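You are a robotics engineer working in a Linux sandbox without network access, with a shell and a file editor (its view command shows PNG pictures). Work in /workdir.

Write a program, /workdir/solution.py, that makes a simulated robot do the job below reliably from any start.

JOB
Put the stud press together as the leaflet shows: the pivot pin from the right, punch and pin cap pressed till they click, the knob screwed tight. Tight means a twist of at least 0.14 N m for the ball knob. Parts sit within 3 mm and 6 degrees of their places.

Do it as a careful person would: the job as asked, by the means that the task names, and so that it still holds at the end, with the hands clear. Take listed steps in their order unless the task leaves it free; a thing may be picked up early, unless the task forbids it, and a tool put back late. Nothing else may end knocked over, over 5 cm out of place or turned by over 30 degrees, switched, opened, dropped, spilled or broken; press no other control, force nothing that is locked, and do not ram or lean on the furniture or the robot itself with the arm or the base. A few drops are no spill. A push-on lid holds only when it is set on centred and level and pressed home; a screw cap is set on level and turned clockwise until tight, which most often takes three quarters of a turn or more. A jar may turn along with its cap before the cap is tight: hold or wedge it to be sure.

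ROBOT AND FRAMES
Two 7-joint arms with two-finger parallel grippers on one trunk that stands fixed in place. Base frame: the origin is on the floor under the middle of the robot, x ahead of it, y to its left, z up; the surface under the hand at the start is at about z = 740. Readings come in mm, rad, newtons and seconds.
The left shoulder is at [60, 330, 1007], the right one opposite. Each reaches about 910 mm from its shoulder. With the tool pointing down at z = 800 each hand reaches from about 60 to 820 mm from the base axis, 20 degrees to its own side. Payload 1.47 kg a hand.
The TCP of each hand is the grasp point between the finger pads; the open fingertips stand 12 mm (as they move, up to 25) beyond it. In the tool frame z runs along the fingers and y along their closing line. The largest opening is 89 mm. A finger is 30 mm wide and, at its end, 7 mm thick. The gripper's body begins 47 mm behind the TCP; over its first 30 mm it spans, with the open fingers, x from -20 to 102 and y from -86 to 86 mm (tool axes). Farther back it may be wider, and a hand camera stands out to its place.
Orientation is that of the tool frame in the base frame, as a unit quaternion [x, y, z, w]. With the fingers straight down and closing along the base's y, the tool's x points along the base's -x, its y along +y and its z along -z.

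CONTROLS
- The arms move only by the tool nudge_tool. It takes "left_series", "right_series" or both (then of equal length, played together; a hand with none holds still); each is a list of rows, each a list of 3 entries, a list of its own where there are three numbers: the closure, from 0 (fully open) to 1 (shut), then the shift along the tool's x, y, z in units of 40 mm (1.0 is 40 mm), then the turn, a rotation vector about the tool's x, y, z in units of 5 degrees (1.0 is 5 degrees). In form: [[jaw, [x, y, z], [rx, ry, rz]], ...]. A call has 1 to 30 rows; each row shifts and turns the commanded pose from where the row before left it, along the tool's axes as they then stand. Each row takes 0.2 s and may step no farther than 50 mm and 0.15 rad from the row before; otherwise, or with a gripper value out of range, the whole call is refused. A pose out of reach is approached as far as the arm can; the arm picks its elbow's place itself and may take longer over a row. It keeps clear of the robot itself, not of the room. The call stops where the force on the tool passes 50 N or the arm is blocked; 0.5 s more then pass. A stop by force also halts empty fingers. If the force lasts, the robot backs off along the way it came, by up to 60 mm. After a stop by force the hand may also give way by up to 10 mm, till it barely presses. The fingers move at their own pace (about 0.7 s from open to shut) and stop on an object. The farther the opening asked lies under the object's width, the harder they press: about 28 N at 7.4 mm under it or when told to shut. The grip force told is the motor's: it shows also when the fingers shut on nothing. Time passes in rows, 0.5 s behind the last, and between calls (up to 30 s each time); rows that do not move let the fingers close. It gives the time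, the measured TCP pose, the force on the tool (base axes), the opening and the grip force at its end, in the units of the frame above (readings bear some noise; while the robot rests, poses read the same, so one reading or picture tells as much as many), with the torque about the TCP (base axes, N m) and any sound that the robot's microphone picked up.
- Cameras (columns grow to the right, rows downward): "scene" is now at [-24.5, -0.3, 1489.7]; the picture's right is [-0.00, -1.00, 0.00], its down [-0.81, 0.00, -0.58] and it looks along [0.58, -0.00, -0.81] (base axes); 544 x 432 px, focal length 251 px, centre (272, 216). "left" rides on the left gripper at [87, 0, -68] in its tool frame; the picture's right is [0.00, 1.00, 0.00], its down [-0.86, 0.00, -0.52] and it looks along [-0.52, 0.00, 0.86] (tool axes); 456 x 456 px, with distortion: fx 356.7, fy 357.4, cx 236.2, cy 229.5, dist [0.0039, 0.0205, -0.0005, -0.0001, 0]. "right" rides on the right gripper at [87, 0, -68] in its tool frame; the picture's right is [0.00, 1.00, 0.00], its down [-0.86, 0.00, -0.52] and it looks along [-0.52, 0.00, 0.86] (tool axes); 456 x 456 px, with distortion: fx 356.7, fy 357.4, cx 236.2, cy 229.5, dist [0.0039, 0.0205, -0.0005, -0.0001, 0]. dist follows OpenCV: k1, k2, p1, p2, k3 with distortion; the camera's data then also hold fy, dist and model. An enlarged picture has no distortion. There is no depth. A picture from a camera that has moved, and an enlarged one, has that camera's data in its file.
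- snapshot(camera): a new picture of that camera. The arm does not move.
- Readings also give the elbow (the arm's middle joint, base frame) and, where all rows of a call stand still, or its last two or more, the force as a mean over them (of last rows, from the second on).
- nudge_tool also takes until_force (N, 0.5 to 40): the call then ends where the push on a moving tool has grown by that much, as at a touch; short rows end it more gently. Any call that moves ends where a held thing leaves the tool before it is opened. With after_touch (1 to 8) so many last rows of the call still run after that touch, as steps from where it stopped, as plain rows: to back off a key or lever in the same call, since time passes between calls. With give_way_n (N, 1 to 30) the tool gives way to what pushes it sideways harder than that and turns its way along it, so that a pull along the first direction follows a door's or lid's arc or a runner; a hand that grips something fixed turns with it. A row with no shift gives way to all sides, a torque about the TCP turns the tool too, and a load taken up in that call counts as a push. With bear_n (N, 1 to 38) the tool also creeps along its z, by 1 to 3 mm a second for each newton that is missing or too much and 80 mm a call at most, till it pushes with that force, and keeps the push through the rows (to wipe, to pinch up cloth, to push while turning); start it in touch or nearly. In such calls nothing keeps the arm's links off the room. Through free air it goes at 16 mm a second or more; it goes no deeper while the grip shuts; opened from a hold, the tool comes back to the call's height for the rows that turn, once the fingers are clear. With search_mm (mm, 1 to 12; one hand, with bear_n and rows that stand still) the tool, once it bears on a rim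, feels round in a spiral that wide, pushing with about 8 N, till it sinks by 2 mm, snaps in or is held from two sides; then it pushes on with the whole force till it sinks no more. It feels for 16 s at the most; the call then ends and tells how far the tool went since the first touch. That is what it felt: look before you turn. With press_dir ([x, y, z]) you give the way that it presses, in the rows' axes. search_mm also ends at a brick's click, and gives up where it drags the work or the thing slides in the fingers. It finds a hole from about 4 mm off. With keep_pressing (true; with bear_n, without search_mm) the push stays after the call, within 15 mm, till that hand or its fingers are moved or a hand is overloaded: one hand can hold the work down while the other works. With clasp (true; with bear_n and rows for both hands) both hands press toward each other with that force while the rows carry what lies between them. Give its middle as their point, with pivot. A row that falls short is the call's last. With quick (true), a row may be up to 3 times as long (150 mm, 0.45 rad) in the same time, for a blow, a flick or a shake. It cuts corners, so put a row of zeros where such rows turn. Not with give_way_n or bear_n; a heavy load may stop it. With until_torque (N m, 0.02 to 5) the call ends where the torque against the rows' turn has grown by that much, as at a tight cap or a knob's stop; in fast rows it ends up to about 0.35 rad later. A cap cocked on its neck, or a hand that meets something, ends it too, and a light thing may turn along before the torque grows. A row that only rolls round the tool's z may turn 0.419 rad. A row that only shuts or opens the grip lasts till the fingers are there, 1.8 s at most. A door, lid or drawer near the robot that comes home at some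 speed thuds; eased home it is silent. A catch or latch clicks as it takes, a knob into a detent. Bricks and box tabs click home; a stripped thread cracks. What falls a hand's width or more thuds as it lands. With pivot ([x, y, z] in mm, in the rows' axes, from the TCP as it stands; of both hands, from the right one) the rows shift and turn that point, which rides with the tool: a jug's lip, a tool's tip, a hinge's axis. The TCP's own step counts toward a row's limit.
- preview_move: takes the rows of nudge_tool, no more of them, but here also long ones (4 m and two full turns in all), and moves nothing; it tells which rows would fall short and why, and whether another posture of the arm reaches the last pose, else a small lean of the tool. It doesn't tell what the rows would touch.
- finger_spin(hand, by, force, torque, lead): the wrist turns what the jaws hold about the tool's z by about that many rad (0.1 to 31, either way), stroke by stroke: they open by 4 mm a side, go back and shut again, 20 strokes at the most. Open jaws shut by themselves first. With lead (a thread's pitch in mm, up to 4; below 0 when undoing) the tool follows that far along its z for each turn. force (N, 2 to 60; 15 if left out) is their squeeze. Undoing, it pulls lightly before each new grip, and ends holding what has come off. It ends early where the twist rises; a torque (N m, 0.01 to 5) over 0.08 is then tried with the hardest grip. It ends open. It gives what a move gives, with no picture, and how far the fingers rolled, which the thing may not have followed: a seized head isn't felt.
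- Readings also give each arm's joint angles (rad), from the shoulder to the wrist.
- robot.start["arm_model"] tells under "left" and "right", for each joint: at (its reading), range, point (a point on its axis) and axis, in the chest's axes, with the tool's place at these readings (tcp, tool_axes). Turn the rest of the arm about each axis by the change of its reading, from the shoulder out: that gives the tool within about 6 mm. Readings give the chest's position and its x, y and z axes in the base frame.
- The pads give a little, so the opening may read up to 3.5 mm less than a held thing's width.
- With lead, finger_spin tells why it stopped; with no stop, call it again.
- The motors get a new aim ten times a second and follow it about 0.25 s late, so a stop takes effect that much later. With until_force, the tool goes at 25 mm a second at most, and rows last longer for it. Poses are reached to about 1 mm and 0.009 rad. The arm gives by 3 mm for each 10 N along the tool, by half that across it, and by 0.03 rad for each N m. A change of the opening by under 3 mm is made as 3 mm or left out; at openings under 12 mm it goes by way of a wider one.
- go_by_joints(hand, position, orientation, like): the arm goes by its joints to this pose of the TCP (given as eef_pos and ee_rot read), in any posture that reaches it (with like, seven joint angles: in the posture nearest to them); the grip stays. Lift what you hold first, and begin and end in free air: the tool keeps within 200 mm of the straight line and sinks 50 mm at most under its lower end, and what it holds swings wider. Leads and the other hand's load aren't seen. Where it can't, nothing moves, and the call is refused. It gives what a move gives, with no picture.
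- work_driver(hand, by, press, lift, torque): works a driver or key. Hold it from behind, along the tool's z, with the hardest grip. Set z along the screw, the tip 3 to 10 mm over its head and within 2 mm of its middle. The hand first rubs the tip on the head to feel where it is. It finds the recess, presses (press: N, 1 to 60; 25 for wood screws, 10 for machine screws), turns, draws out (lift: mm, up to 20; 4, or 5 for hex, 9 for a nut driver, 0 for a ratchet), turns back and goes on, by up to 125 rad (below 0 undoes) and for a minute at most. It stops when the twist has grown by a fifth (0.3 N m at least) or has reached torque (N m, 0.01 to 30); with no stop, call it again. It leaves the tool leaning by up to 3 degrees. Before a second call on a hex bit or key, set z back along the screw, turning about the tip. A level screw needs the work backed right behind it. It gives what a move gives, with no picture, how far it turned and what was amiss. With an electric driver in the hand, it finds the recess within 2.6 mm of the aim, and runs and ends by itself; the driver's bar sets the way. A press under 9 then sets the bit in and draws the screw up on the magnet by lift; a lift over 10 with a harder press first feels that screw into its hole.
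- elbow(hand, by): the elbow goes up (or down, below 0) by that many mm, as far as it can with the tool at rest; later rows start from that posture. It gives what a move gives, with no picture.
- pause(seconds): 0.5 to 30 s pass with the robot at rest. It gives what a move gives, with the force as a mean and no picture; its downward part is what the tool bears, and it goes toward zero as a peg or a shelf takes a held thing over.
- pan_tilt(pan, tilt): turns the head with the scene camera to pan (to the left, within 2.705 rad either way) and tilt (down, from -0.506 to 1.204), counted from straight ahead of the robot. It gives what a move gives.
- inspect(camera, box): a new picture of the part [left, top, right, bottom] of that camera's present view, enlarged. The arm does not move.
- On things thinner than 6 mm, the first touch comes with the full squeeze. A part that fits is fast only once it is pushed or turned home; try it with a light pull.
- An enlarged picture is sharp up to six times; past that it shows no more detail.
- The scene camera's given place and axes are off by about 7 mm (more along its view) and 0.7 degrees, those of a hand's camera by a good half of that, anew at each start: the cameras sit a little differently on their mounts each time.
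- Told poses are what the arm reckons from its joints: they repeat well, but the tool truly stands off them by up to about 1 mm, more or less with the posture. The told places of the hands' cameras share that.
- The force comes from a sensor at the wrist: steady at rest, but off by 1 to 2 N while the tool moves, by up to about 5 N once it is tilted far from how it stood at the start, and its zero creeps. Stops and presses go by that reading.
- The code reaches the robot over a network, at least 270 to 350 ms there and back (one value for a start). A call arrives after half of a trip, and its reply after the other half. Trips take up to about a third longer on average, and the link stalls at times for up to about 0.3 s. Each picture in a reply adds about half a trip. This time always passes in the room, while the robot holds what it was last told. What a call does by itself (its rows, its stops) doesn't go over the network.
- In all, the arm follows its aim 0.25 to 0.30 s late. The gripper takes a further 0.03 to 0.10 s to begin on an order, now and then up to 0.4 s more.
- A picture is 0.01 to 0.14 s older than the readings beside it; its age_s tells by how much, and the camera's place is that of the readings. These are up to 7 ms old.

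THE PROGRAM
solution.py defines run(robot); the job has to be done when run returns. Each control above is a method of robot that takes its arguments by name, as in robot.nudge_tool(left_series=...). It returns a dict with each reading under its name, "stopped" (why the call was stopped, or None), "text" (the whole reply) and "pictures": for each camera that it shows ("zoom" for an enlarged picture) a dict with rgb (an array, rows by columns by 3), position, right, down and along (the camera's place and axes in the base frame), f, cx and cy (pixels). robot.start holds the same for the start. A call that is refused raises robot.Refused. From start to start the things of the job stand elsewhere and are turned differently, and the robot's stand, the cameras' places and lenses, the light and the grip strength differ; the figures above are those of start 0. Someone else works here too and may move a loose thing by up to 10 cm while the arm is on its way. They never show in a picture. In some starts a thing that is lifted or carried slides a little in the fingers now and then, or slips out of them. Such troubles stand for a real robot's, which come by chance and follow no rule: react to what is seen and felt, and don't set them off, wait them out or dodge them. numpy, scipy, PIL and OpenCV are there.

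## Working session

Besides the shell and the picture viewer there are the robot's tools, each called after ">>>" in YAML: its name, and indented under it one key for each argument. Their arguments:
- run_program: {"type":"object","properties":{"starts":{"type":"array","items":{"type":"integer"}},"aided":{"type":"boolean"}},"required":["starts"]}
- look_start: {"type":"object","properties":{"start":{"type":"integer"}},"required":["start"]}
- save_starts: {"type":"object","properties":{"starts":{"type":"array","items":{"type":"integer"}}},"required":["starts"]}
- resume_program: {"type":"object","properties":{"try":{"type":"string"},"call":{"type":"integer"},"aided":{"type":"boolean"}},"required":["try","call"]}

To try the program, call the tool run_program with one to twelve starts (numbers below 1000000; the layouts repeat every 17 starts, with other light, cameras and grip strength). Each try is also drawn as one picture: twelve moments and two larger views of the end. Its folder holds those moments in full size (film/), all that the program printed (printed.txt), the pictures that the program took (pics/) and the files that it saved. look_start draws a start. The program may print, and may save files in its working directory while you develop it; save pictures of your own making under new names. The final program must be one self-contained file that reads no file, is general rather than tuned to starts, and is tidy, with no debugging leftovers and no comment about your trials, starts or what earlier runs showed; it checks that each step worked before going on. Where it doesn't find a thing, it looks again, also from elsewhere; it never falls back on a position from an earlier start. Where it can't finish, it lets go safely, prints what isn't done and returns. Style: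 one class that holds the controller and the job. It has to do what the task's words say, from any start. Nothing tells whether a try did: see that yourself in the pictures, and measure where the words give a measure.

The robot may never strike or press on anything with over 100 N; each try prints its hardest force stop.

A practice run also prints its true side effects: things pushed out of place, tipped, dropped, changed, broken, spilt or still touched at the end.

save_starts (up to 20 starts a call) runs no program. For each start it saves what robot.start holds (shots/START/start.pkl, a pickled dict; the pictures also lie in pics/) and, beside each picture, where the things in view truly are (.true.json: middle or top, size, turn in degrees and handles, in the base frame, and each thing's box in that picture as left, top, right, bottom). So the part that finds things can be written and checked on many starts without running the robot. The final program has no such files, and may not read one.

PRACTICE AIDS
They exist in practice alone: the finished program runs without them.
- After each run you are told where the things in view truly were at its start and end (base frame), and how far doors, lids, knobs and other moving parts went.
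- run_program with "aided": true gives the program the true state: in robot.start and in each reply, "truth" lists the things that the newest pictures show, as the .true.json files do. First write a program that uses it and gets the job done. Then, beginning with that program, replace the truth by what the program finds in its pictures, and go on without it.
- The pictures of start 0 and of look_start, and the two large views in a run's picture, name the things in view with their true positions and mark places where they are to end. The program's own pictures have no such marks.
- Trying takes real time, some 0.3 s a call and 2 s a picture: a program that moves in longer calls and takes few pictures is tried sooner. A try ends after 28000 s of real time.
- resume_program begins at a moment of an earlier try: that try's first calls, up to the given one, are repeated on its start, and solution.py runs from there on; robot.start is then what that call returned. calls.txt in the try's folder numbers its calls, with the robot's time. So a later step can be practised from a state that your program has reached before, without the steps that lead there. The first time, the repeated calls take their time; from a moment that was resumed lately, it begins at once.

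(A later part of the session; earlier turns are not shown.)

```bash
cd /workdir && wc -l src/*.py dev/*.py && cat src/a_geom.py
```

```text
   399 src/a_geom.py
   329 src/b_arm.py
   418 src/c_eye.py
   440 src/d_job.py
    44 dev/ba.py
    88 dev/devbase.py
    18 dev/diag.py
    32 dev/e1.py
    20 dev/e10.py
    36 dev/e11.py
    12 dev/e12.py
    13 dev/e13.py
    13 dev/e14.py
    40 dev/e2.py
    17 dev/e3.py
     7 dev/e4.py
     5 dev/e5.py
    15 dev/e6.py
     9 dev/e7.py
     4 dev/e8.py
     2 dev/e9.py
    18 dev/fake.py
    41 dev/fit1.py
    22 dev/fit2.py
    27 dev/fit3.py
    33 dev/kin.py
    19 dev/kinrand.py
    54 dev/kinsim.py
    60 dev/lib.py
     7 dev/meas.py
    25 dev/mklay.py
    14 dev/mont.py
    53 dev/offl.py
    16 dev/replay.py
     8 dev/state.py
    10 dev/steps.py
     8 dev/sub.py
   107 dev/vis0.py
  2483 total
"""Assembles the stud press from its leaflet with two arms.

Lengths are in mm.  Everything is planned in the station frame: its origin lies on the board's
top, where the ram's axis meets it at the start, x points from the lever's knob to the fork, y to the left, z up.
A part's own z axis is the way in which it is pushed home.
"""
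import collections
import itertools
from types import SimpleNamespace

import cv2
import numpy as np
from numpy.linalg import inv, norm
from scipy.optimize import least_squares
from scipy.spatial import ConvexHull
from scipy.spatial.transform import Rotation


# ---------------------------------------------------------------- geometry

def pose(at=(0, 0, 0), turn=(0, 0, 0)):
    """A 4x4 pose from a position and a rotation vector in degrees, or a stack of such poses."""
    out = np.zeros(np.broadcast_shapes(np.shape(at), np.shape(turn))[:-1] + (4, 4))
    out[..., :3, :3] = Rotation.from_rotvec(np.radians(turn)).as_matrix()
    out[..., :3, 3], out[..., 3, 3] = at, 1
    return out


def carry(frame, points):
    """Points moved by one pose, or by each pose of a stack."""
    return points @ np.swapaxes(frame[..., :3, :3], -1, -2) + (
        frame[:3, 3] if frame.ndim == 2 else frame[:, None, :3, 3])


def unit(vector):
    return np.asarray(vector, float) / np.maximum(norm(vector, axis=-1, keepdims=True), 1e-9)


def angle(a, b):
    """The angle between two directions, in degrees."""
    return np.degrees(np.arccos(np.clip(unit(a) @ unit(b), -1, 1)))


def realigned(old, new):
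    """A round part's new pose, spun about its axis so that it differs least from the old one."""
    turn = unit(np.cross(old[:3, 2], new[:3, 2])) * angle(old[:3, 2], new[:3, 2])
    return pose(new[:3, 3], turn) @ pose(-old[:3, 3]) @ old


def box(x, y, z, frame=np.eye(4), fillet=0.0):
    ends = np.array([x, y, z], float)
    return 'box', frame @ pose(ends.mean(1)), np.r_[abs(ends[:, 1] - ends[:, 0]) / 2, fillet]


def lathe(profile, frame=np.eye(4)):
    """A body of revolution about z; its profile lists (z, radius) with z rising on the outside."""
    return 'lathe', frame, np.array(profile, float)


def hull(corners):
    """The convex body with these corners."""
    return 'hull', np.eye(4), ConvexHull(corners)


def moved(things, frame):
    return [(kind, frame @ at, data) for kind, at, data in things]


def solids(shapes, frame=np.eye(4)):
    """Shapes as boxes and cylinders: (kind, pose, half sizes)."""
    out = []
    for kind, at, data in shapes:
        if kind == 'hull':
            kind, at, data = box(*zip(data.min_bound, data.max_bound), at)
        if kind == 'box':
            out.append((kind, frame @ at, data[:3]))
            continue
        for (z0, r0), (z1, r1) in zip(data, data[1:]):
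            if z1 > z0 and min(r0, r1) > 0:
                middle = frame @ at
                middle[:3, 3] += middle[:3, 2] * (z0 + z1) / 2
                out.append(('cylinder', middle, np.array([min(r0, r1)] * 2 + [(z1 - z0) / 2])))
    return out


def distance(points, things, far=80.0):
    """The signed distance of each point from the nearest solid, up to far."""
    flat = points.reshape(-1, 3).astype(np.float32)
    out = np.full(len(flat), far, np.float32)
    low, high = flat.min(0) - far, flat.max(0) + far
    for kind, at, half in things:
        reach = abs(at[:3, :3]) @ half
        if (at[:3, 3] + reach < low).any() or (at[:3, 3] - reach > high).any():
            continue
        at = at.astype(np.float32)
        x, y, z = abs(at[:3, :3].T @ flat.T - (at[:3, 3] @ at[:3, :3])[:, None])
        if kind == 'ball':
            np.minimum(out, np.sqrt(x * x + y * y + z * z) - float(half[0]), out=out)
            continue
        if kind == 'cylinder':
            x = np.sqrt(x * x + y * y)
            y = np.full_like(x, -far)
        x, y, z = x - float(half[0]), y - float(half[1]), z - float(half[2])
        outside = np.sqrt(np.maximum(x, 0) ** 2 + np.maximum(y, 0) ** 2 + np.maximum(z, 0) ** 2)
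        np.minimum(out, outside + np.minimum(np.maximum(np.maximum(x, y), z), 0), out=out)
    return out.reshape(points.shape[:-1])


def skin(things, step):
    """Points on the surfaces of solids, about step apart."""
    out = []
    for kind, at, half in things:
        axes = [np.linspace(-h, h, int(2 * h / step) + 2) for h in half]
        if kind == 'box':
            grid = np.stack(np.meshgrid(*axes), -1).reshape(-1, 3)
            grid = grid[np.isclose(abs(grid), half).any(1)]
        else:
            round_ = np.linspace(0, 2 * np.pi, max(8, int(6.3 * half[0] / step)), endpoint=False)
            grid = np.array([[half[0] * np.cos(a), half[0] * np.sin(a), z] for a in round_ for z in axes[2]])
        out.append(carry(at, grid))
    return np.vstack(out)


def cover(points, eye, things, shrink=0.3):
    """The share of the way from each point to the eye at which it leaves the last solid; 0 if it is free."""
    out = np.zeros(len(points))
    for kind, at, half in things:
        start = (points - at[:3, 3]) @ at[:3, :3]
        ray = (eye - at[:3, 3]) @ at[:3, :3] - start + 1e-7
        size = half - np.minimum(shrink, half / 2)
        low, high = (-size - start) / ray, (size - start) / ray
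        near, far = np.minimum(low, high), np.maximum(low, high)
        if kind != 'box':
            n = 2 if kind == 'cylinder' else 3
            a, b = (ray[:, :n] ** 2).sum(1), (start[:, :n] * ray[:, :n]).sum(1)
            root = np.sqrt(np.maximum(b * b - a * ((start[:, :n] ** 2).sum(1) - size[0] ** 2), 0))
            near[:, :n], far[:, :n] = ((-b - root) / a)[:, None], ((-b + root) / a)[:, None]
        far = np.minimum(far.min(1), 1)
        out = np.maximum(out, far * (near.max(1) < far))
    return out


def outline(shapes, eye, step):
    """Points and tangents of the edges and silhouettes that the shapes show to the eye."""
    points, tangents = [np.zeros((0, 3))], [np.zeros((0, 3))]

    def line(at, a, b):
        count = int(norm(b - a) / step + 0.7)
        share = (np.arange(count)[:, None] + 0.5) / max(count, 1)
        points.append(carry(at, a + share * (b - a)))
        tangents.append(np.tile(at[:3, :3] @ unit(b - a), (count, 1)))

    for kind, at, data in shapes:
        local = (eye - at[:3, 3]) @ at[:3, :3]
        if kind == 'hull':
            for (face, corner), beside in np.ndenumerate(data.neighbors):
                planes = data.equations[[face, beside]]
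                if face < beside and angle(*planes[:, :3]) > 1 and (planes @ np.r_[local, 1]).max() > 0:
                    line(at, *data.points[np.delete(data.simplices[face], corner)])
            continue
        if kind == 'box':
            core, fillet = data[:3] - data[3], data[3]
            for axis, one, two in itertools.product(range(3), (-1, 1), (-1, 1)):
                sign, along = np.roll([0, one, two], axis), np.eye(3)[axis]
                facing = (sign * local > data[:3]).sum()
                if facing:
                    out = unit(sign if facing == 2 else np.cross(along, local - sign * core))
                    middle = sign * core + out * np.sign(out @ sign) * fillet
                    line(at, middle - along * core, middle + along * core)
            continue
        slopes = unit(np.diff(data, axis=0))
        for i, (z, r) in enumerate(data):
            faces = slopes[max(i - 1, 0):i + 1]
            turn = np.linspace(0, 2 * np.pi, int(6.3 * r / step), endpoint=False)
            out = np.c_[np.cos(turn), np.sin(turn), 0 * turn]
            rim = out * r + [0, 0, z]
            front = [((out * dz - [0, 0, dr]) * (local - rim)).sum(1) > 0 for dz, dr in faces]
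            smooth = len(faces) == 2 and faces[0] @ faces[1] > 0.9
            seen = front[0] ^ front[-1] if smooth else front[0] | front[-1]
            points.append(carry(at, rim[seen]))
            tangents.append(np.c_[-out[:, 1], out[:, 0], 0 * turn][seen] @ at[:3, :3].T)
        for (z0, r0), (z1, r1) in zip(data, data[1:]):
            if z1 - z0 > 2:
                cosine = (r0 + (r1 - r0) / (z1 - z0) * (local[2] - z0)) / max(norm(local[:2]), 1e-6)
                for side in (-1, 1) if abs(cosine) < 1 else ():
                    turn = np.arctan2(local[1], local[0]) + side * np.arccos(cosine)
                    out = np.array([np.cos(turn), np.sin(turn), 0])
                    line(at, out * r0 + [0, 0, z0], out * r1 + [0, 0, z1])
    points, tangents = np.vstack(points), np.vstack(tangents)
    seen = cover(points, eye, solids(shapes), 1.2) == 0
    return points[seen], tangents[seen]


def fingertip(width):
    """How far the fingertips stand beyond the TCP at this opening."""
    return np.sqrt(55 ** 2 - (width / 2 - 9) ** 2) - 30.3


def gripper(width):
    """The two pads, and the rest of the hand, in the tool frame."""
    tip, half = fingertip(width), width / 2
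    pads, rest = [], [
        box((-21, 25), (-52, 52), (-85, -46)), box((-38, 38), (-52, 52), (-165, -85)),
        box((-54, -28), (-21, 21), (-118, -80)), box((70, 109), (-13, 13), (-100, -60)),
        box((38, 88), (-6, 6), (-128, -85))]
    knuckle = 51 + 0.39 * width
    for s in (-1, 1):
        pads.append(box((-15.5, 15.5), (s * half, s * (half + 6.5)), (tip - 39, tip)))
        rest += [box((-8, 8), (s * (half + 6.5), s * (half + 13)), (tip - 39, tip - 7)),
                 box((-14, 14), (s * half, s * (half + 19)), (-48, tip - 39)),
                 box((-7, 7), (s * (half + 19), s * knuckle), (-50 - 0.35 * width, tip - 54))]
    return pads, rest


def pointing(at, along, camera):
    """A tool pose from the fingers' direction and the side on which the camera is to ride."""
    out, across = pose(at), unit(np.cross(along, camera))
    out[:3, :3] = np.c_[np.cross(across, unit(along)), across, unit(along)]
    return out


def grasp(tilt, x, z, along=0.0):
    """A part's pose in the tool frame: the point along its axis lies at x, z between the pads."""
    return pose((x, 0, z), (0, tilt, 0)) @ pose((0, 0, -along))


# ---------------------------------------------------------------- pictures

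def picture(camera, data, arms=()):
    """A view: one picture with its camera's data, the arms as they stood, and room for derived maps."""
    told = pose(data['position'])
    told[:3, :3] = Rotation.from_matrix(np.c_[data['right'], data['down'], data['along']]).as_matrix()
    rgb = cv2.GaussianBlur(np.array(data['rgb'], np.float32), (0, 0), 0.8) + 2
    return SimpleNamespace(
        camera=camera, arms=arms, told=told, rgb=rgb, image=np.sqrt(rgb * (120 / np.median(rgb))) * 16, maps={},
        f=float(data['f']), centre=np.array([data['cx'], data['cy']], np.float32) - 0.5, size=np.array(rgb.shape[1::-1]))


def project(view, points):
    return points[..., :2] / np.maximum(points[..., 2:], 1) * view.f + view.centre


def inside(view, pixels, margin=0):
    return ((pixels > margin) & (pixels < view.size - 1 - margin)).all(-1)


def sample(view, values, pixels):
    """A map's values at some pixels; the map's border stands for all that lies outside."""
    x, y = (np.clip(pixels[..., i] + 0.5, 0, view.size[i] - 1).astype(np.int32) for i in (0, 1))
    return values.reshape((-1,) + values.shape[2:]).take(y * view.size[0] + x, axis=0)


def edge_map(view, blur):
    """The edges' directions as doubled angles, spread over about blur pixels."""
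    blur = 1.5 ** round(np.log(np.clip(blur, 0.7, 25)) / np.log(1.5))
    if 'edges' not in view.maps:
        x, y = (cv2.Sobel(view.image, -1, i, 1 - i, scale=1 / 8) for i in (1, 0))
        xx, yy, xy = (x * x).sum(2), (y * y).sum(2), (x * y).sum(2)
        view.maps['edges'] = np.dstack([yy - xx, -2 * xy]) / (cv2.dilate(xx + yy, np.ones((3, 3))) + 25)[..., None]
    if blur not in view.maps:
        near, wide = (cv2.GaussianBlur(view.maps['edges'], (0, 0), blur * k) for k in (1, 3))
        spread = (near - 0.6 * wide) * 1.3 * np.hypot(1, blur)
        spread /= np.maximum(norm(spread, axis=2, keepdims=True), 1)
        spread[[0, -1]] = spread[:, [0, -1]] = 0
        view.maps[blur] = spread.astype(np.float32)
    return view.maps[blur]


def tint_map(view, colour, white):
    """How much each pixel looks like a colour, from 0 to 1."""
    key = colour, *white
    if key not in view.maps:
        r, g, b = np.log(view.rgb / white).transpose(2, 0, 1)
        sign = {'red': r - g - 0.55, 'green': np.minimum(g - r - 0.12, g - b + 0.1),
                'yellow': np.minimum(g - b - 0.68, g - r + 0.6), 'white': np.minimum(b + 0.7, b - r + 0.65),
                'black': np.minimum(-0.45 - g, 0.25 - abs(r - g)),
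                'steel': np.minimum(0.27 - abs(r - g - 0.07), g - b + 0.15)}[colour]
        view.maps[key] = cv2.GaussianBlur(np.clip(sign * 5 + 0.5, 0, 1), (0, 0), 1.5)
    return view.maps[key]


def nearest_edges(view, pixels, normals, reach):
    """How far along its normal each pixel lies from an edge, and how clear that edge is."""
    steps = np.arange(-reach - 1, reach + 1.1, 0.5)
    profile = 0
    for aside in (-2, 0, 2):
        at = pixels[:, None] + normals[:, None] * steps[:, None] + normals[:, None, ::-1] * [aside, -aside]
        profile += cv2.remap(view.image, at.astype(np.float32), None, cv2.INTER_CUBIC,
                             borderMode=cv2.BORDER_REPLICATE) / 3
    slope = norm(profile[:, 2:] - profile[:, :-2], axis=2)
    before, here, after, steps = slope[:, :-2], slope[:, 1:-1], slope[:, 2:], steps[2:-2]
    peaks = (here >= before) * (here > after) * np.minimum(here, 12)
    best = np.arange(len(pixels)), (peaks * np.exp(-1.4 * (steps / reach) ** 2)).argmax(1)
    bend = np.minimum(before - 2 * here + after, -1e-6)
    return steps[best[1]] + np.clip(0.25 * (before - after)[best] / bend[best], -0.5, 0.5), peaks[best] / 12


# ---------------------------------------------------------------- the press and its parts

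UP, DOWN = np.array([0.0, 0.0, 1.0]), (180, 0, 0)
SIDE = {'left': 1, 'right': -1}
TABLE, PLINTH, HOLDER = -9.0, 21.0, 41.2
PIVOT, LEVER_ARM, CHEEK = np.array([37.8, 0.0, 204.9]), 165.0, 14.6
WOOD = np.array([1.2, 1.0, 0.62])
CAMERA = pose((87, 0, -68), (0, -31.16, 0)) @ pose(turn=(0, 0, 90))

FRAME = [
    lathe([(36.7, 17.9), (52.1, 17.9), (52.1, 5.8)]),
    lathe([(121.8, 0), (121.8, 17.9), (158.5, 17.9), (158.5, 10.8)]),
    box((21.7, 55.7), (6.1, CHEEK), (157.5, 217.4), fillet=1.2),
    box((21.7, 55.7), (-CHEEK, -6.1), (157.5, 217.4), fillet=1.2),
    lathe([(CHEEK, 4.1), (CHEEK, 0)], pose(PIVOT, (90, 0, 0))),
    lathe([(CHEEK, 4.1), (CHEEK, 0)], pose(PIVOT, (-90, 0, 0)))]
BOARD = [box((-45, 115), (-211, -179), (0, HOLDER), fillet=0.5),
         box((-135, 144.7), (-244.4, 244.4), (TABLE, 0), fillet=1.8)]
CASTING = [
    box((-105, 125), (-55.2, 55.2), (0, PLINTH), fillet=4.5), box((-28, 110), (-37, 37), (PLINTH, 36.7)),
    box((14, 62), (-14, 14), (123, 157)), box((55, 88), (-14, 14), (100, 146)),
    box((62, 103), (-14, 14), (36, 112)), box((52, 62), (-14, 14), (36, 46)),
    box((29.7, 55.7), (-6.1, 6.1), (157, 194.2)), box((48.7, 55.7), (-6.1, 6.1), (194.2, 210))]
RING = [lathe([(0, 18.5), (4.3, 18.5), (4.3, 13.3)], pose((77.8, 122.6, 0)))]
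LEAFLET = [box((0, 1), (-210, 210), (0, 297), pose((-96, 0, 0), (0, 26.8, 0))), box((-50, 97), (-210, 210), (0, 80)),
           box((0, 80), (-210, 210), (80, 180))]
BENCH = [box((-260, 700), (-1500, 1500), (-100, TABLE))]
NEIGHBOURS = [
    box((-185, 285), (-522, -268), (TABLE, 32)), box((-170, 270), (-505, -290), (TABLE, 62)),
    box((-90, 125), (282, 478), (TABLE, 36)), box((20, 200), (-800, -560), (TABLE, 90)),
    box((230, 700), (-1200, -520), (TABLE, 280))]

SHAPES = {
    'die': [lathe([(-12, 0), (-12, 11.3), (-11.3, 12), (0, 12), (0, 6), (10.5, 6), (12, 4.6), (12, 0)])],
    'spring': [lathe([(-26, 11), (-26, 13), (0, 13), (0, 11)])],
    'ram': [lathe([(-10, 0), (-10, 13), (-9, 14), (0, 14), (0, 9.5), (84.5, 9.5), (86, 8), (86, 4.4)])],
    'punch': [lathe([(-14, 0), (-10.8, 8.9), (0, 8.9), (0, 4), (10, 4), (11, 3), (11, 0)])],
    'lever': [hull([(x, y, s * z) for x, z in ((-9.9, 1.5), (-8.9, 4.6), (-6, 10), (LEVER_ARM - 10, 10))
                    for y in (-6, 6) for s in (-1, 1)]),
              lathe([(-22, 0), (-22, 3), (-21, 4), (-10, 4), (-10, 10.3), (-8.3, 12), (10, 12), (10, 0)],
                    pose((LEVER_ARM, 0, 0))),
              lathe([(6, 4.2), (6, 0)], pose(turn=(90, 0, 0))), lathe([(6, 4.2), (6, 0)], pose(turn=(-90, 0, 0)))],
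    'pin': [lathe([(-13.3, 0), (-13.3, 9), (-12.3, 10), (0, 10), (0, 4), (30, 4), (30, 3), (40, 3), (40, 0)])],
    'cap': [lathe([(-15, 0), (-15, 7), (-13, 9), (0, 9), (0, 3.5)])],
    'knob': [lathe([(-22 - 17 * np.cos(a), 17 * np.sin(a)) for a in np.radians(range(0, 141, 20))]
                   + [(0, 11), (0, 4)])]}
COILS = [lathe([(z + dz, r) for z in np.linspace(-25, -1, 6) for dz, r in ((-0.9, 11.5), (0, 13), (0.9, 11.5))])]
SOCKETS = {'die': pose((-20, -195, HOLDER), DOWN), 'punch': pose((35, -195, HOLDER), DOWN),
           'pin': pose((90, -195, HOLDER), DOWN)}
GOALS = {
    'die': pose((0, 0, 52.1), DOWN), 'spring': pose((0, 0, 158.5), DOWN), 'ram': pose((0, 0, 184.5), DOWN),
    'punch': pose((0, 0, 98.5)), 'lever': pose(PIVOT, (0, 180, 0)),
    'pin': pose(PIVOT - [0, CHEEK, 0], (-90, 0, 0)), 'cap': pose(PIVOT + [0, CHEEK, 0], (90, 0, 0)),
    'knob': pose(PIVOT + [-LEVER_ARM, 0, 10], DOWN)}
HOVER = {'die': 17, 'spring': 10, 'ram': 92, 'punch': -3.5, 'lever': 30, 'pin': 46, 'cap': 16, 'knob': 18}
WATCHED = {'die': [(0, 0, 8), (0, 0, -3)], 'spring': [(0, 0, -2), (0, 0, -13)], 'ram': [(0, 0, 15), (0, 0, 80)],
           'punch': [(0, 0, 6)], 'lever': [(25, 0, -10), (60, 0, 0)], 'pin': [(0, 0, -3)], 'cap': [(0, 0, -3)],
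           'knob': [(0, 0, -3), (0, 0, -12)]}
SPARE = 12       # how much wider than a part the fingers open on their way to it
ARM_MARGIN = 30  # the room that the robot demands between its arms
PARKED = np.array([1.5, -1.3, -0.65, 2.0, -0.8, 2.2, -2.35])  # either arm's joints, with its elbow out
TWIST = 0.2      # N m with which the knob is tightened
# Grips as (the part's pose in the tool frame, its width there), the preferred ones first.  A part can be
# fitted from a grip on its head; a grip on its stem serves to pass it to the other hand the right way round.
HEAD_GRIPS = {
    'die': [(grasp(-70, -20.2, 16), 24), (grasp(-80, -18.7, 15), 24), (grasp(-90, -17, 15), 24), (grasp(0, 0, 26.5), 24),
            (grasp(-60, -17, 20), 24), (grasp(60, 17, 20), 24), (grasp(90, 17, 16), 24)],
    'spring': [(grasp(0, x, 32), 26) for x in (0, -8, 8)]
              + [(grasp(tilt * s, 18 * s, z), 26) for tilt, z in ((90, 16), (70, 21)) for s in (-1, 1)],
    'ram': [(grasp(0, 0, 25.5), 28)],
    'punch': [(grasp(90, 18, 17.5), 17.6), (grasp(0, 0, 26.5), 17.6), (grasp(-90, -18, 17.5), 17.6)]
             + [(grasp(65 * s, 16 * s, 21), 17.6) for s in (-1, 1)],
    'lever': [(pose((-s * x, 0, 17), (0, 0, 90 - 90 * s)), 12) for x in (75, 105, 130) for s in (-1, 1)]
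             + [(pose((-x, 0, 20), (90 * s, 0, 0)), 20) for x in (90, 120) for s in (-1, 1)],
    'pin': [(grasp(0, 0, 26.5), 20)] + [(grasp(tilt * s, 17.5 * s, 17.5), 20) for tilt in (80, 90) for s in (-1, 1)],
    'cap': [(grasp(0, x, z), 18) for x in (0, -9, 9, -12, 12) for z in (31.5, 27)]
           + [(grasp(90 * s, 17.5 * s, 18.5), 18) for s in (-1, 1)],
    'knob': [(grasp(0, x, 13, -22), 34) for x in (0, -8, 8)]}
STEM_GRIPS = {
    'die': [(grasp(180, 0, 26.5), 12)],
    'ram': [(grasp(180, 0, 0, 86), 19)]
           + [(grasp(tilt * s, 0, z, along), 19) for tilt, z, along in ((87, 16, 36), (87, 16, 55), (135, 8, 68)) for s in (-1, 1)],
    'punch': [(grasp(180, 0, 26.5), 8)],
    'pin': [(grasp(180, 0, 0, 40), 8)],
    'cap': [(grasp(180, x, 18.5), 18) for x in (0, -9, 9)],
    'knob': [(grasp(-tilt, x, 16, -22), 34) for tilt in (40, 50) for x in (0, -6)]}

# What the eye goes by: shapes, colour, points that have this colour, and the tilts at which a thing rests.
LOOKS = {
    'press': (FRAME + BOARD + CASTING[:1] + RING, 'green', [(0, 0, 140), (20, 0, 36), (40, 10, 180)], [0]),
    'frame': (FRAME + CASTING[:1], 'green', [(0, 0, 140), (20, 0, 36), (40, 10, 180)], [0]),
    'leaflet': (LEAFLET[:1], 'white', [(-78, y, 10) for y in (-200, -100, 0, 100, 200)], [0]),
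    'lever': (SHAPES['lever'], 'red', [(x, 0, 0) for x in (10, 60, 110, 150)], [180, 90, -90]),
    'knob': (SHAPES['knob'], 'black', [(0, 0, -22)], [180, 107]),
    'cap': (SHAPES['cap'], 'yellow', [(6, 0, -8), (-3, 5, -8), (-3, -5, -8)], [180, 0, 90]),
    'ram': (SHAPES['ram'], 'steel', [(0, 0, z) for z in (0, 25, 50, 77)], [0, 93, 65, 45, 180]),
    'spring': (COILS, 'steel', [(0, 0, -13)], [180, 90]),
    'die': (SHAPES['die'], 'yellow', [(0, 0, -6), (0, 0, 6)], [0, 90, 120]),
    'punch': (SHAPES['punch'], 'black', [(0, 0, -6), (0, 0, 3)], [90, 115]),
    'pin': (SHAPES['pin'], 'steel', [(0, 0, -6), (0, 0, 20)], [0, 100])}
MIDDLES = {name: np.mean(look[2], 0) for name, look in LOOKS.items()}
ROUND = [name for name in SHAPES if name != 'lever']
```

```bash
cd /workdir && cat src/b_arm.py
```

```text
Plan = collections.namedtuple('Plan', 'cost path posture')


class StudPress:
    """The controller of the two arms and the assembly job."""

    def __init__(self, robot):
        self.robot = robot
        self.read = dict(robot.start)
        self.hands = ('left', 'right')
        self.rng = np.random.default_rng(1)
        self.jaw = dict.fromkeys(self.hands, 0.0)
        self.aim = {}       # the commanded tool poses in the base frame, where they are known
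        self.plain = {camera: picture(camera, data) for camera, data in robot.start['pictures'].items()}
        self.station = dict.fromkeys(self.plain, pose((0, 0, 749)))  # as each arm or camera reckons it
        self.mount = dict.fromkeys(self.plain, np.eye(4))            # each camera's offset from its told place
        self.white = {}     # what each camera makes of neutral grey
        self.sightings = {camera: [] for camera in self.mount}
        self.parts = {}     # the poses of the parts that no hand holds
        self.held = {}      # hand: (part, its pose in the tool frame)
        self.frame = np.eye(4)  # the pose of the press, which stands loose on its board
        self.goals = dict(GOALS)
        self.leaflet = []
        self.views = []     # pictures in which the loose parts still lie as they do now
        self.templates = {}
        self.latest = 'left'  # the hand that travelled last
        self.clicks = 0
        self.ready = False  # whether the press has been found and measured
        self.done = []

    # ------------------------------------------------------------ readings

    def call(self, control, **arguments):
        reply = getattr(self.robot, control)(**arguments)
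        self.read.update(reply)
        self.clicks += 'snap' in reply['text'] or 'click' in reply['text']
        return reply

    def other(self, hand):
        return 'left' if hand == 'right' else 'right'

    def joints(self, hand):
        return np.array(self.read[hand + '_joint angles'], float)

    def width(self, hand):
        return float(self.read[hand + '_grip_width'])

    def force(self, hand):
        return np.array(self.read[hand + '_ft_force']) @ self.station[hand][:3, :3]

    def tool(self, hand):
        told = np.eye(4)
        told[:3, :3] = Rotation.from_quat(self.read[hand + '_ee_rot']).as_matrix()
        told[:3, 3] = self.read[hand + '_eef_pos']
        return inv(self.station[hand]) @ told

    # ------------------------------------------------------------ kinematics

    def forward(self, hand, postures):
        """The tool's pose, and a point and the axis of each joint, for each posture."""
        model = self.robot.start['arm_model'][hand]
        chest = np.eye(4)
        chest[:3, :3], chest[:3, 3] = np.transpose(self.robot.start['chest axes']), self.robot.start['chest position']
        link = np.tile(inv(self.station[hand]) @ chest, (len(postures), 1, 1))
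        points, axes = [], []
        for turn, point, axis in zip((postures - model['at']).T, np.array(model['point']), unit(model['axis'])):
            points.append(link[:, :3, :3] @ point + link[:, :3, 3])
            axes.append(link[:, :3, :3] @ axis)
            cross, turn = np.cross(np.eye(3), axis), turn[:, None, None]
            joint = np.tile(np.eye(4), (len(postures), 1, 1))
            joint[:, :3, :3] += np.sin(turn) * cross + (1 - np.cos(turn)) * (cross @ cross)
            joint[:, :3, 3] = point - joint[:, :3, :3] @ point
            link = link @ joint
        tool = np.eye(4)
        tool[:3, :3], tool[:3, 3] = np.transpose(model['tool_axes']), model['tcp']
        return link @ tool, np.stack(points, 1), np.stack(axes, 1)

    def limits(self, hand):
        """Joint ranges that leave room for short straight moves and keep the arm off itself."""
        low, high = np.transpose(self.robot.start['arm_model'][hand]['range'])
        return low + [0.3, 0.3, 0.3, 0.4, 0.3, 0.35, 0.3], high - [0.3, 0.3, 0.3, 0.3, 0.3, 0.55, 0.3]

    def inverse(self, hand, targets, postures, rounds=30):
        """Postures near the given ones for these tool poses, and how freely each moves (0: missed)."""
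        low, high = self.limits(hand)
        for _ in range(rounds):
            tools, points, axes = self.forward(hand, postures)
            turn = Rotation.from_matrix(targets[..., :3, :3] @ tools[:, :3, :3].transpose(0, 2, 1)).as_rotvec()
            error = np.c_[(targets[..., :3, 3] - tools[:, :3, 3]) / 300, turn]
            jacobian = np.concatenate([np.cross(axes, tools[:, None, :3, 3] - points) / 300, axes], 2)
            square = jacobian.transpose(0, 2, 1) @ jacobian
            step = (jacobian @ np.linalg.solve(square + 1e-3 * np.eye(6), error[..., None]))[..., 0]
            step *= np.minimum(1, 0.6 / np.maximum(abs(step).max(1, keepdims=True), 1e-9))
            postures = np.clip(postures + step, low, high)
        return postures, np.sqrt(abs(np.linalg.eigvalsh(square)[:, 0])) * (norm(error, axis=1) < 4e-3)

    # ------------------------------------------------------------ clearances

    def links(self, hand, postures):
        """Balls that cover the arm from the shoulder to the flange, and the tool's pose."""
        tools, points, axes = self.forward(hand, postures)
        shoulder, upper, elbow, wrist, flange = (points[:, i] for i in (1, 2, 3, 5, 6))
        forearm = axes[:, 4] * ((wrist - elbow) * axes[:, 4]).sum(1, keepdims=True)
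        back = tools[:, :3, 2]
        balls = [shoulder + (upper - shoulder) * s for s in (0.55, 0.8, 1)] + [elbow]
        balls += [wrist - forearm * s for s in (0.9, 0.75, 0.6, 0.45, 0.3, 0.15, 0)]
        balls += [wrist + axes[:, 5] * 30, wrist - axes[:, 5] * 30, flange - back * 90, flange - back * 45]
        return np.stack(balls, 1), np.array([70.0] * 4 + [55] * 7 + [50, 50, 52, 46]), tools

    def body(self, hand, posture=None, margin=0):
        """An arm with its hand, as solids: as it stands, or in the given posture."""
        balls, radii, tools = self.links(hand, (self.joints(hand) if posture is None else posture)[None])
        tool = self.tool(hand) if posture is None else tools[0]
        out = [('ball', pose(at), np.full(3, radius + margin)) for at, radius in zip(balls[0], radii)]
        return out + solids(sum(gripper(self.width(hand)), []), tool)

    def holder(self, name):
        return next((hand for hand in self.held if self.held[hand][0] == name), None)

    def place(self, name):
        """A part's pose, wherever it is."""
        hand = self.holder(name)
        return self.tool(hand) @ self.held[hand][1] if hand else self.parts[name]

    def put(self, name, at):
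        """Notes a part's pose, wherever it is."""
        hand = self.holder(name)
        if hand:
            self.held[hand] = name, inv(self.tool(hand)) @ at
        else:
            self.parts[name] = at

    def fixtures(self, without=()):
        """The press, the board and the parts on them, as solids."""
        out = solids(FRAME + CASTING, self.frame) + solids(BOARD + RING)
        for name, at in self.parts.items():
            if name not in without:
                out += solids(SHAPES[name], at)
        return out

    def room(self, hand, without=(), alone=False, margin=ARM_MARGIN):
        """All that this hand has to keep off."""
        trunk = [lathe([(700, 70), (1010, 70)], pose((60, SIDE[hand] * 330, 0))),
                 lathe([(700, 80 + margin), (1080 + margin, 80 + margin)], pose((60, -SIDE[hand] * 330, 0)))]
        trunk += [lathe([(700, 50), (1550, 50)], pose((-40, 0, 0))), box((-200, 150), (-450, 450), (600, 760))]
        out = self.fixtures(without) + solids(BENCH + NEIGHBOURS + self.leaflet) + solids(trunk, inv(self.station[hand]))
        if len(self.parts) + len(self.held) < len(SHAPES):
            out += solids([box((-250, 300), (-300, 320), (TABLE, 100))])
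        if not alone:
            out += self.body(self.other(hand), margin=margin)
            name = self.held.get(self.other(hand), [None])[0]
            if name and name not in without:
                out += solids(SHAPES[name], self.place(name))
        return out

    def hand_gap(self, tools, width, things, step=9):
        """The hand's clearance at each tool pose; all but the pads count as 3 mm bigger."""
        pads, rest = gripper(width)
        pads, rest = skin(solids(pads), step * 0.7), np.vstack([skin(solids(rest[:5]), step * 2.2),
                                                               skin(solids(rest[5:]), step * 1.3)])
        return np.minimum(distance(carry(tools, pads), things, 40).min(1),
                          distance(carry(tools, rest), things, 43).min(1) - 3)

    def arm_gap(self, hand, postures, things):
        balls, radii, _ = self.links(hand, postures)
        return (distance(balls, things, 130) - radii).min(1)

    def travel_gap(self, hand, postures, things):
        """The least clearance of the arm, the hand and its load in each posture."""
        tools = self.forward(hand, postures)[0]
        gap = np.minimum(self.arm_gap(hand, postures, things), self.hand_gap(tools, self.width(hand), things, 15))
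        if hand in self.held:
            name, grip = self.held[hand]
            gap = np.minimum(gap, distance(carry(tools, skin(solids(SHAPES[name], grip), 10)), things, 40).min(1))
        return gap

    # ------------------------------------------------------------ planning

    def postures(self, hand, paths, things, seeds=20):
        """For each path of tool poses the best posture at its start and a cost (inf: none will do)."""
        paths = np.array(paths)
        now = self.joints(hand)
        low, high = self.limits(hand)
        starts = np.array([0.6, -0.1, -0.3, 1.9, 0, 1.2, 0]) + self.rng.uniform(-1, 1, (seeds, 7)) * [
            1.4, 0.8, 1.3, 0.4, 2.4, 0.8, 2.6]
        starts[0] = now
        which = np.repeat(np.arange(len(paths)), seeds)
        found, cost, first = np.tile(starts, (len(paths), 1)), np.zeros(len(which)), None
        for k in range(paths.shape[1]):
            before = found
            found, ease = self.inverse(hand, paths[which, k], before, 10 if k else 30)
            gap = self.arm_gap(hand, found, things)
            spare = np.minimum(found - low, high - found)
            cost += (np.maximum(0.35 - spare, 0).sum(1) * 3 + np.maximum(0.22 - ease, 0) * 12
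                     + np.maximum(40 - gap, 0) / 30) / paths.shape[1]
            if k == 0:
                first = found
                across = self.forward(hand, found)[1][:, 5, 1] * -SIDE[hand]
                cost += norm(found - now, axis=1) * 0.12 + np.maximum(abs(found[:, 2]) - 1.4, 0) + np.maximum(across, 0) / 200
            good = (ease > 0.07) & (gap > 8) & ((abs(found - before).max(1) < 0.8) | (k == 0))
            found, cost, first, which = found[good], cost[good], first[good], which[good]
            if not len(which):
                break
        best = [(np.inf, None)] * len(paths)
        for i in np.argsort(-cost):
            best[which[i]] = cost[i], first[i]
        return best

    def route(self, hand, goal, margin):
        """Postures that lead to the goal posture through free air, joined by straight joint moves."""
        things, start = self.room(hand, margin=margin), self.joints(hand)
        ends = np.array([start, goal])
        end_gaps, end_tools = self.travel_gap(hand, ends, things), self.forward(hand, ends)[0]

        def advance(a, b):
            """The last free posture on the way from a to b."""
            way = np.linspace(a, b, int(norm(b - a) / 0.05) + 3)
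            need = np.minimum(22, (end_gaps - 1.5 + 25 * norm(way[:, None] - ends, axis=2)).min(1))
            for k in range(1, len(way), 12):
                tight = np.flatnonzero(self.travel_gap(hand, way[k:k + 12], things) < need[k:k + 12])
                if len(tight):
                    return way[max(k + tight[0] - 3, 0)]
            return b

        def grow(tree, toward):
            branch = min(tree, key=lambda branch: norm((branch[-1] - toward) * [2, 2, 1.5, 1.5, 1, 1, 0.5]))
            reached = advance(branch[-1], toward)
            if reached is toward or norm(reached - branch[-1]) > 0.1:
                tree.append(branch + [reached])
            return reached is toward

        if advance(start, goal) is goal:
            return [goal]
        trees = [[[start]], [[goal]]]
        shifts = [(UP * up - tool[:3, 2] * back, tool) for up, back in ((0, 90), (70, 0), (120, 120), (160, 0), (260, 0))
                  for tool in end_tools]
        for k in range(900):
            tree = trees[k % 2]
            if k < len(shifts):
                toward = self.inverse(hand, pose(shifts[k][0]) @ shifts[k][1], ends[k % 2][None], 12)[0][0]
            else:
                near = tree[self.rng.integers(len(tree))][-1] if k % 3 else start + (goal - start) * self.rng.random()
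                toward = np.clip(near + self.rng.normal(0, 0.55, 7), *self.limits(hand))
            size = len(tree)
            grow(tree, toward)
            if len(tree) > size and grow(trees[1 - k % 2], tree[-1][-1]):
                rest, way = trees[0][-1] + trees[1][-1][-2::-1], [start]
                while len(rest) > 1:
                    skip = next((i for i in range(len(rest) - 1, 1, -1) if advance(rest[0], rest[i]) is rest[i]), 1)
                    rest = rest[skip:]
                    way.append(rest[0])
                return way[1:]
        raise RuntimeError(f'no free way for the {hand} arm')

    # ------------------------------------------------------------ moving

    def swing(self, hand, posture, target=None, splits=3):
        """One straight joint move; a long or refused one is halved.  Tells whether the robot made it."""
        start = self.joints(hand)
        if abs(posture - start).max() < 1.5:
            told = self.station[hand] @ (self.forward(hand, posture[None])[0][0] if target is None else target)
            try:
                reply = self.call('go_by_joints', hand=hand, position=told[:3, 3].tolist(), like=posture.tolist(),
                                  orientation=Rotation.from_matrix(told[:3, :3]).as_quat().tolist())
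            except self.robot.Refused:
                splits -= 1
            else:
                self.aim[hand] = None if reply['stopped'] else told
                self.check_hold(hand)
                if reply['stopped']:
                    raise RuntimeError(f"the {hand} arm was stopped: {reply['stopped']}")
                return True
        return (splits > 0 and self.swing(hand, (start + posture) / 2, None, splits)
                and self.swing(hand, posture, target, splits))

    def travel(self, hand, target, posture=None):
        """Takes the tool through free air to a pose; where the robot refuses, by a wider way."""
        self.latest = hand
        for margin in ARM_MARGIN + np.array([0, 25, 50]):
            if posture is None:
                posture = self.postures(hand, [[target]], self.room(hand, margin=margin), 60)[0][1]
            if posture is None:
                break
            way = self.route(hand, posture, margin)
            if all(self.swing(hand, via) for via in way[:-1]) and self.swing(hand, posture, target):
                return
        raise RuntimeError(f"the {hand} arm can't get to its place")

    def nudge(self, hand, rows, **options):
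        reply = self.call('nudge_tool', **{hand + '_series': rows}, **options)
        if reply['stopped'] or 'bear_n' in options or 'give_way_n' in options:
            self.aim[hand] = None
        self.check_hold(hand)
        return reply

    def slide(self, hand, target, step=20, **options):
        """Moves the tool straight to a pose; tells whether it got there unstopped."""
        start = self.tool(hand) if self.aim.get(hand) is None else inv(self.station[hand]) @ self.aim[hand]
        move = inv(start) @ target
        turn = Rotation.from_matrix(move[:3, :3]).as_rotvec(degrees=True)
        count = int(max(norm(move[:3, 3]) / step, norm(turn) / 5)) + 1
        rows = [[self.jaw[hand], (move[:3, 3] @ pose(turn=turn * i / count)[:3, :3] / count / 40).tolist(),
                 (turn / count / 5).tolist()] for i in range(count)]
        self.aim[hand] = self.station[hand] @ target
        return not any(self.nudge(hand, rows[i:i + 30], **options)['stopped'] for i in range(0, count, 30))

    def stay(self, hand, count=1, **options):
        """Rows that don't move."""
        return self.nudge(hand, [[self.jaw[hand], [0, 0, 0], [0, 0, 0]]] * count, **options)

    def check_hold(self, hand):
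        if hand in self.held and self.width(hand) < 3:
            raise RuntimeError(f'the {self.held.pop(hand)[0]} slipped out')

    def open_to(self, hand, width):
        self.jaw[hand] = float(np.clip(1 - width / 89, 0, 1))
        return self.stay(hand)

    def park(self, hand):
        """Takes an arm out of the other one's way and out of the head's view."""
        if abs(self.joints(hand) - PARKED).max() > 0.2:
            self.travel(hand, self.forward(hand, PARKED[None])[0][0], PARKED)

    def clear(self):
        """Parks both hands, the one that came last first."""
        for hand in self.latest, self.other(self.latest):
            self.park(hand)
```

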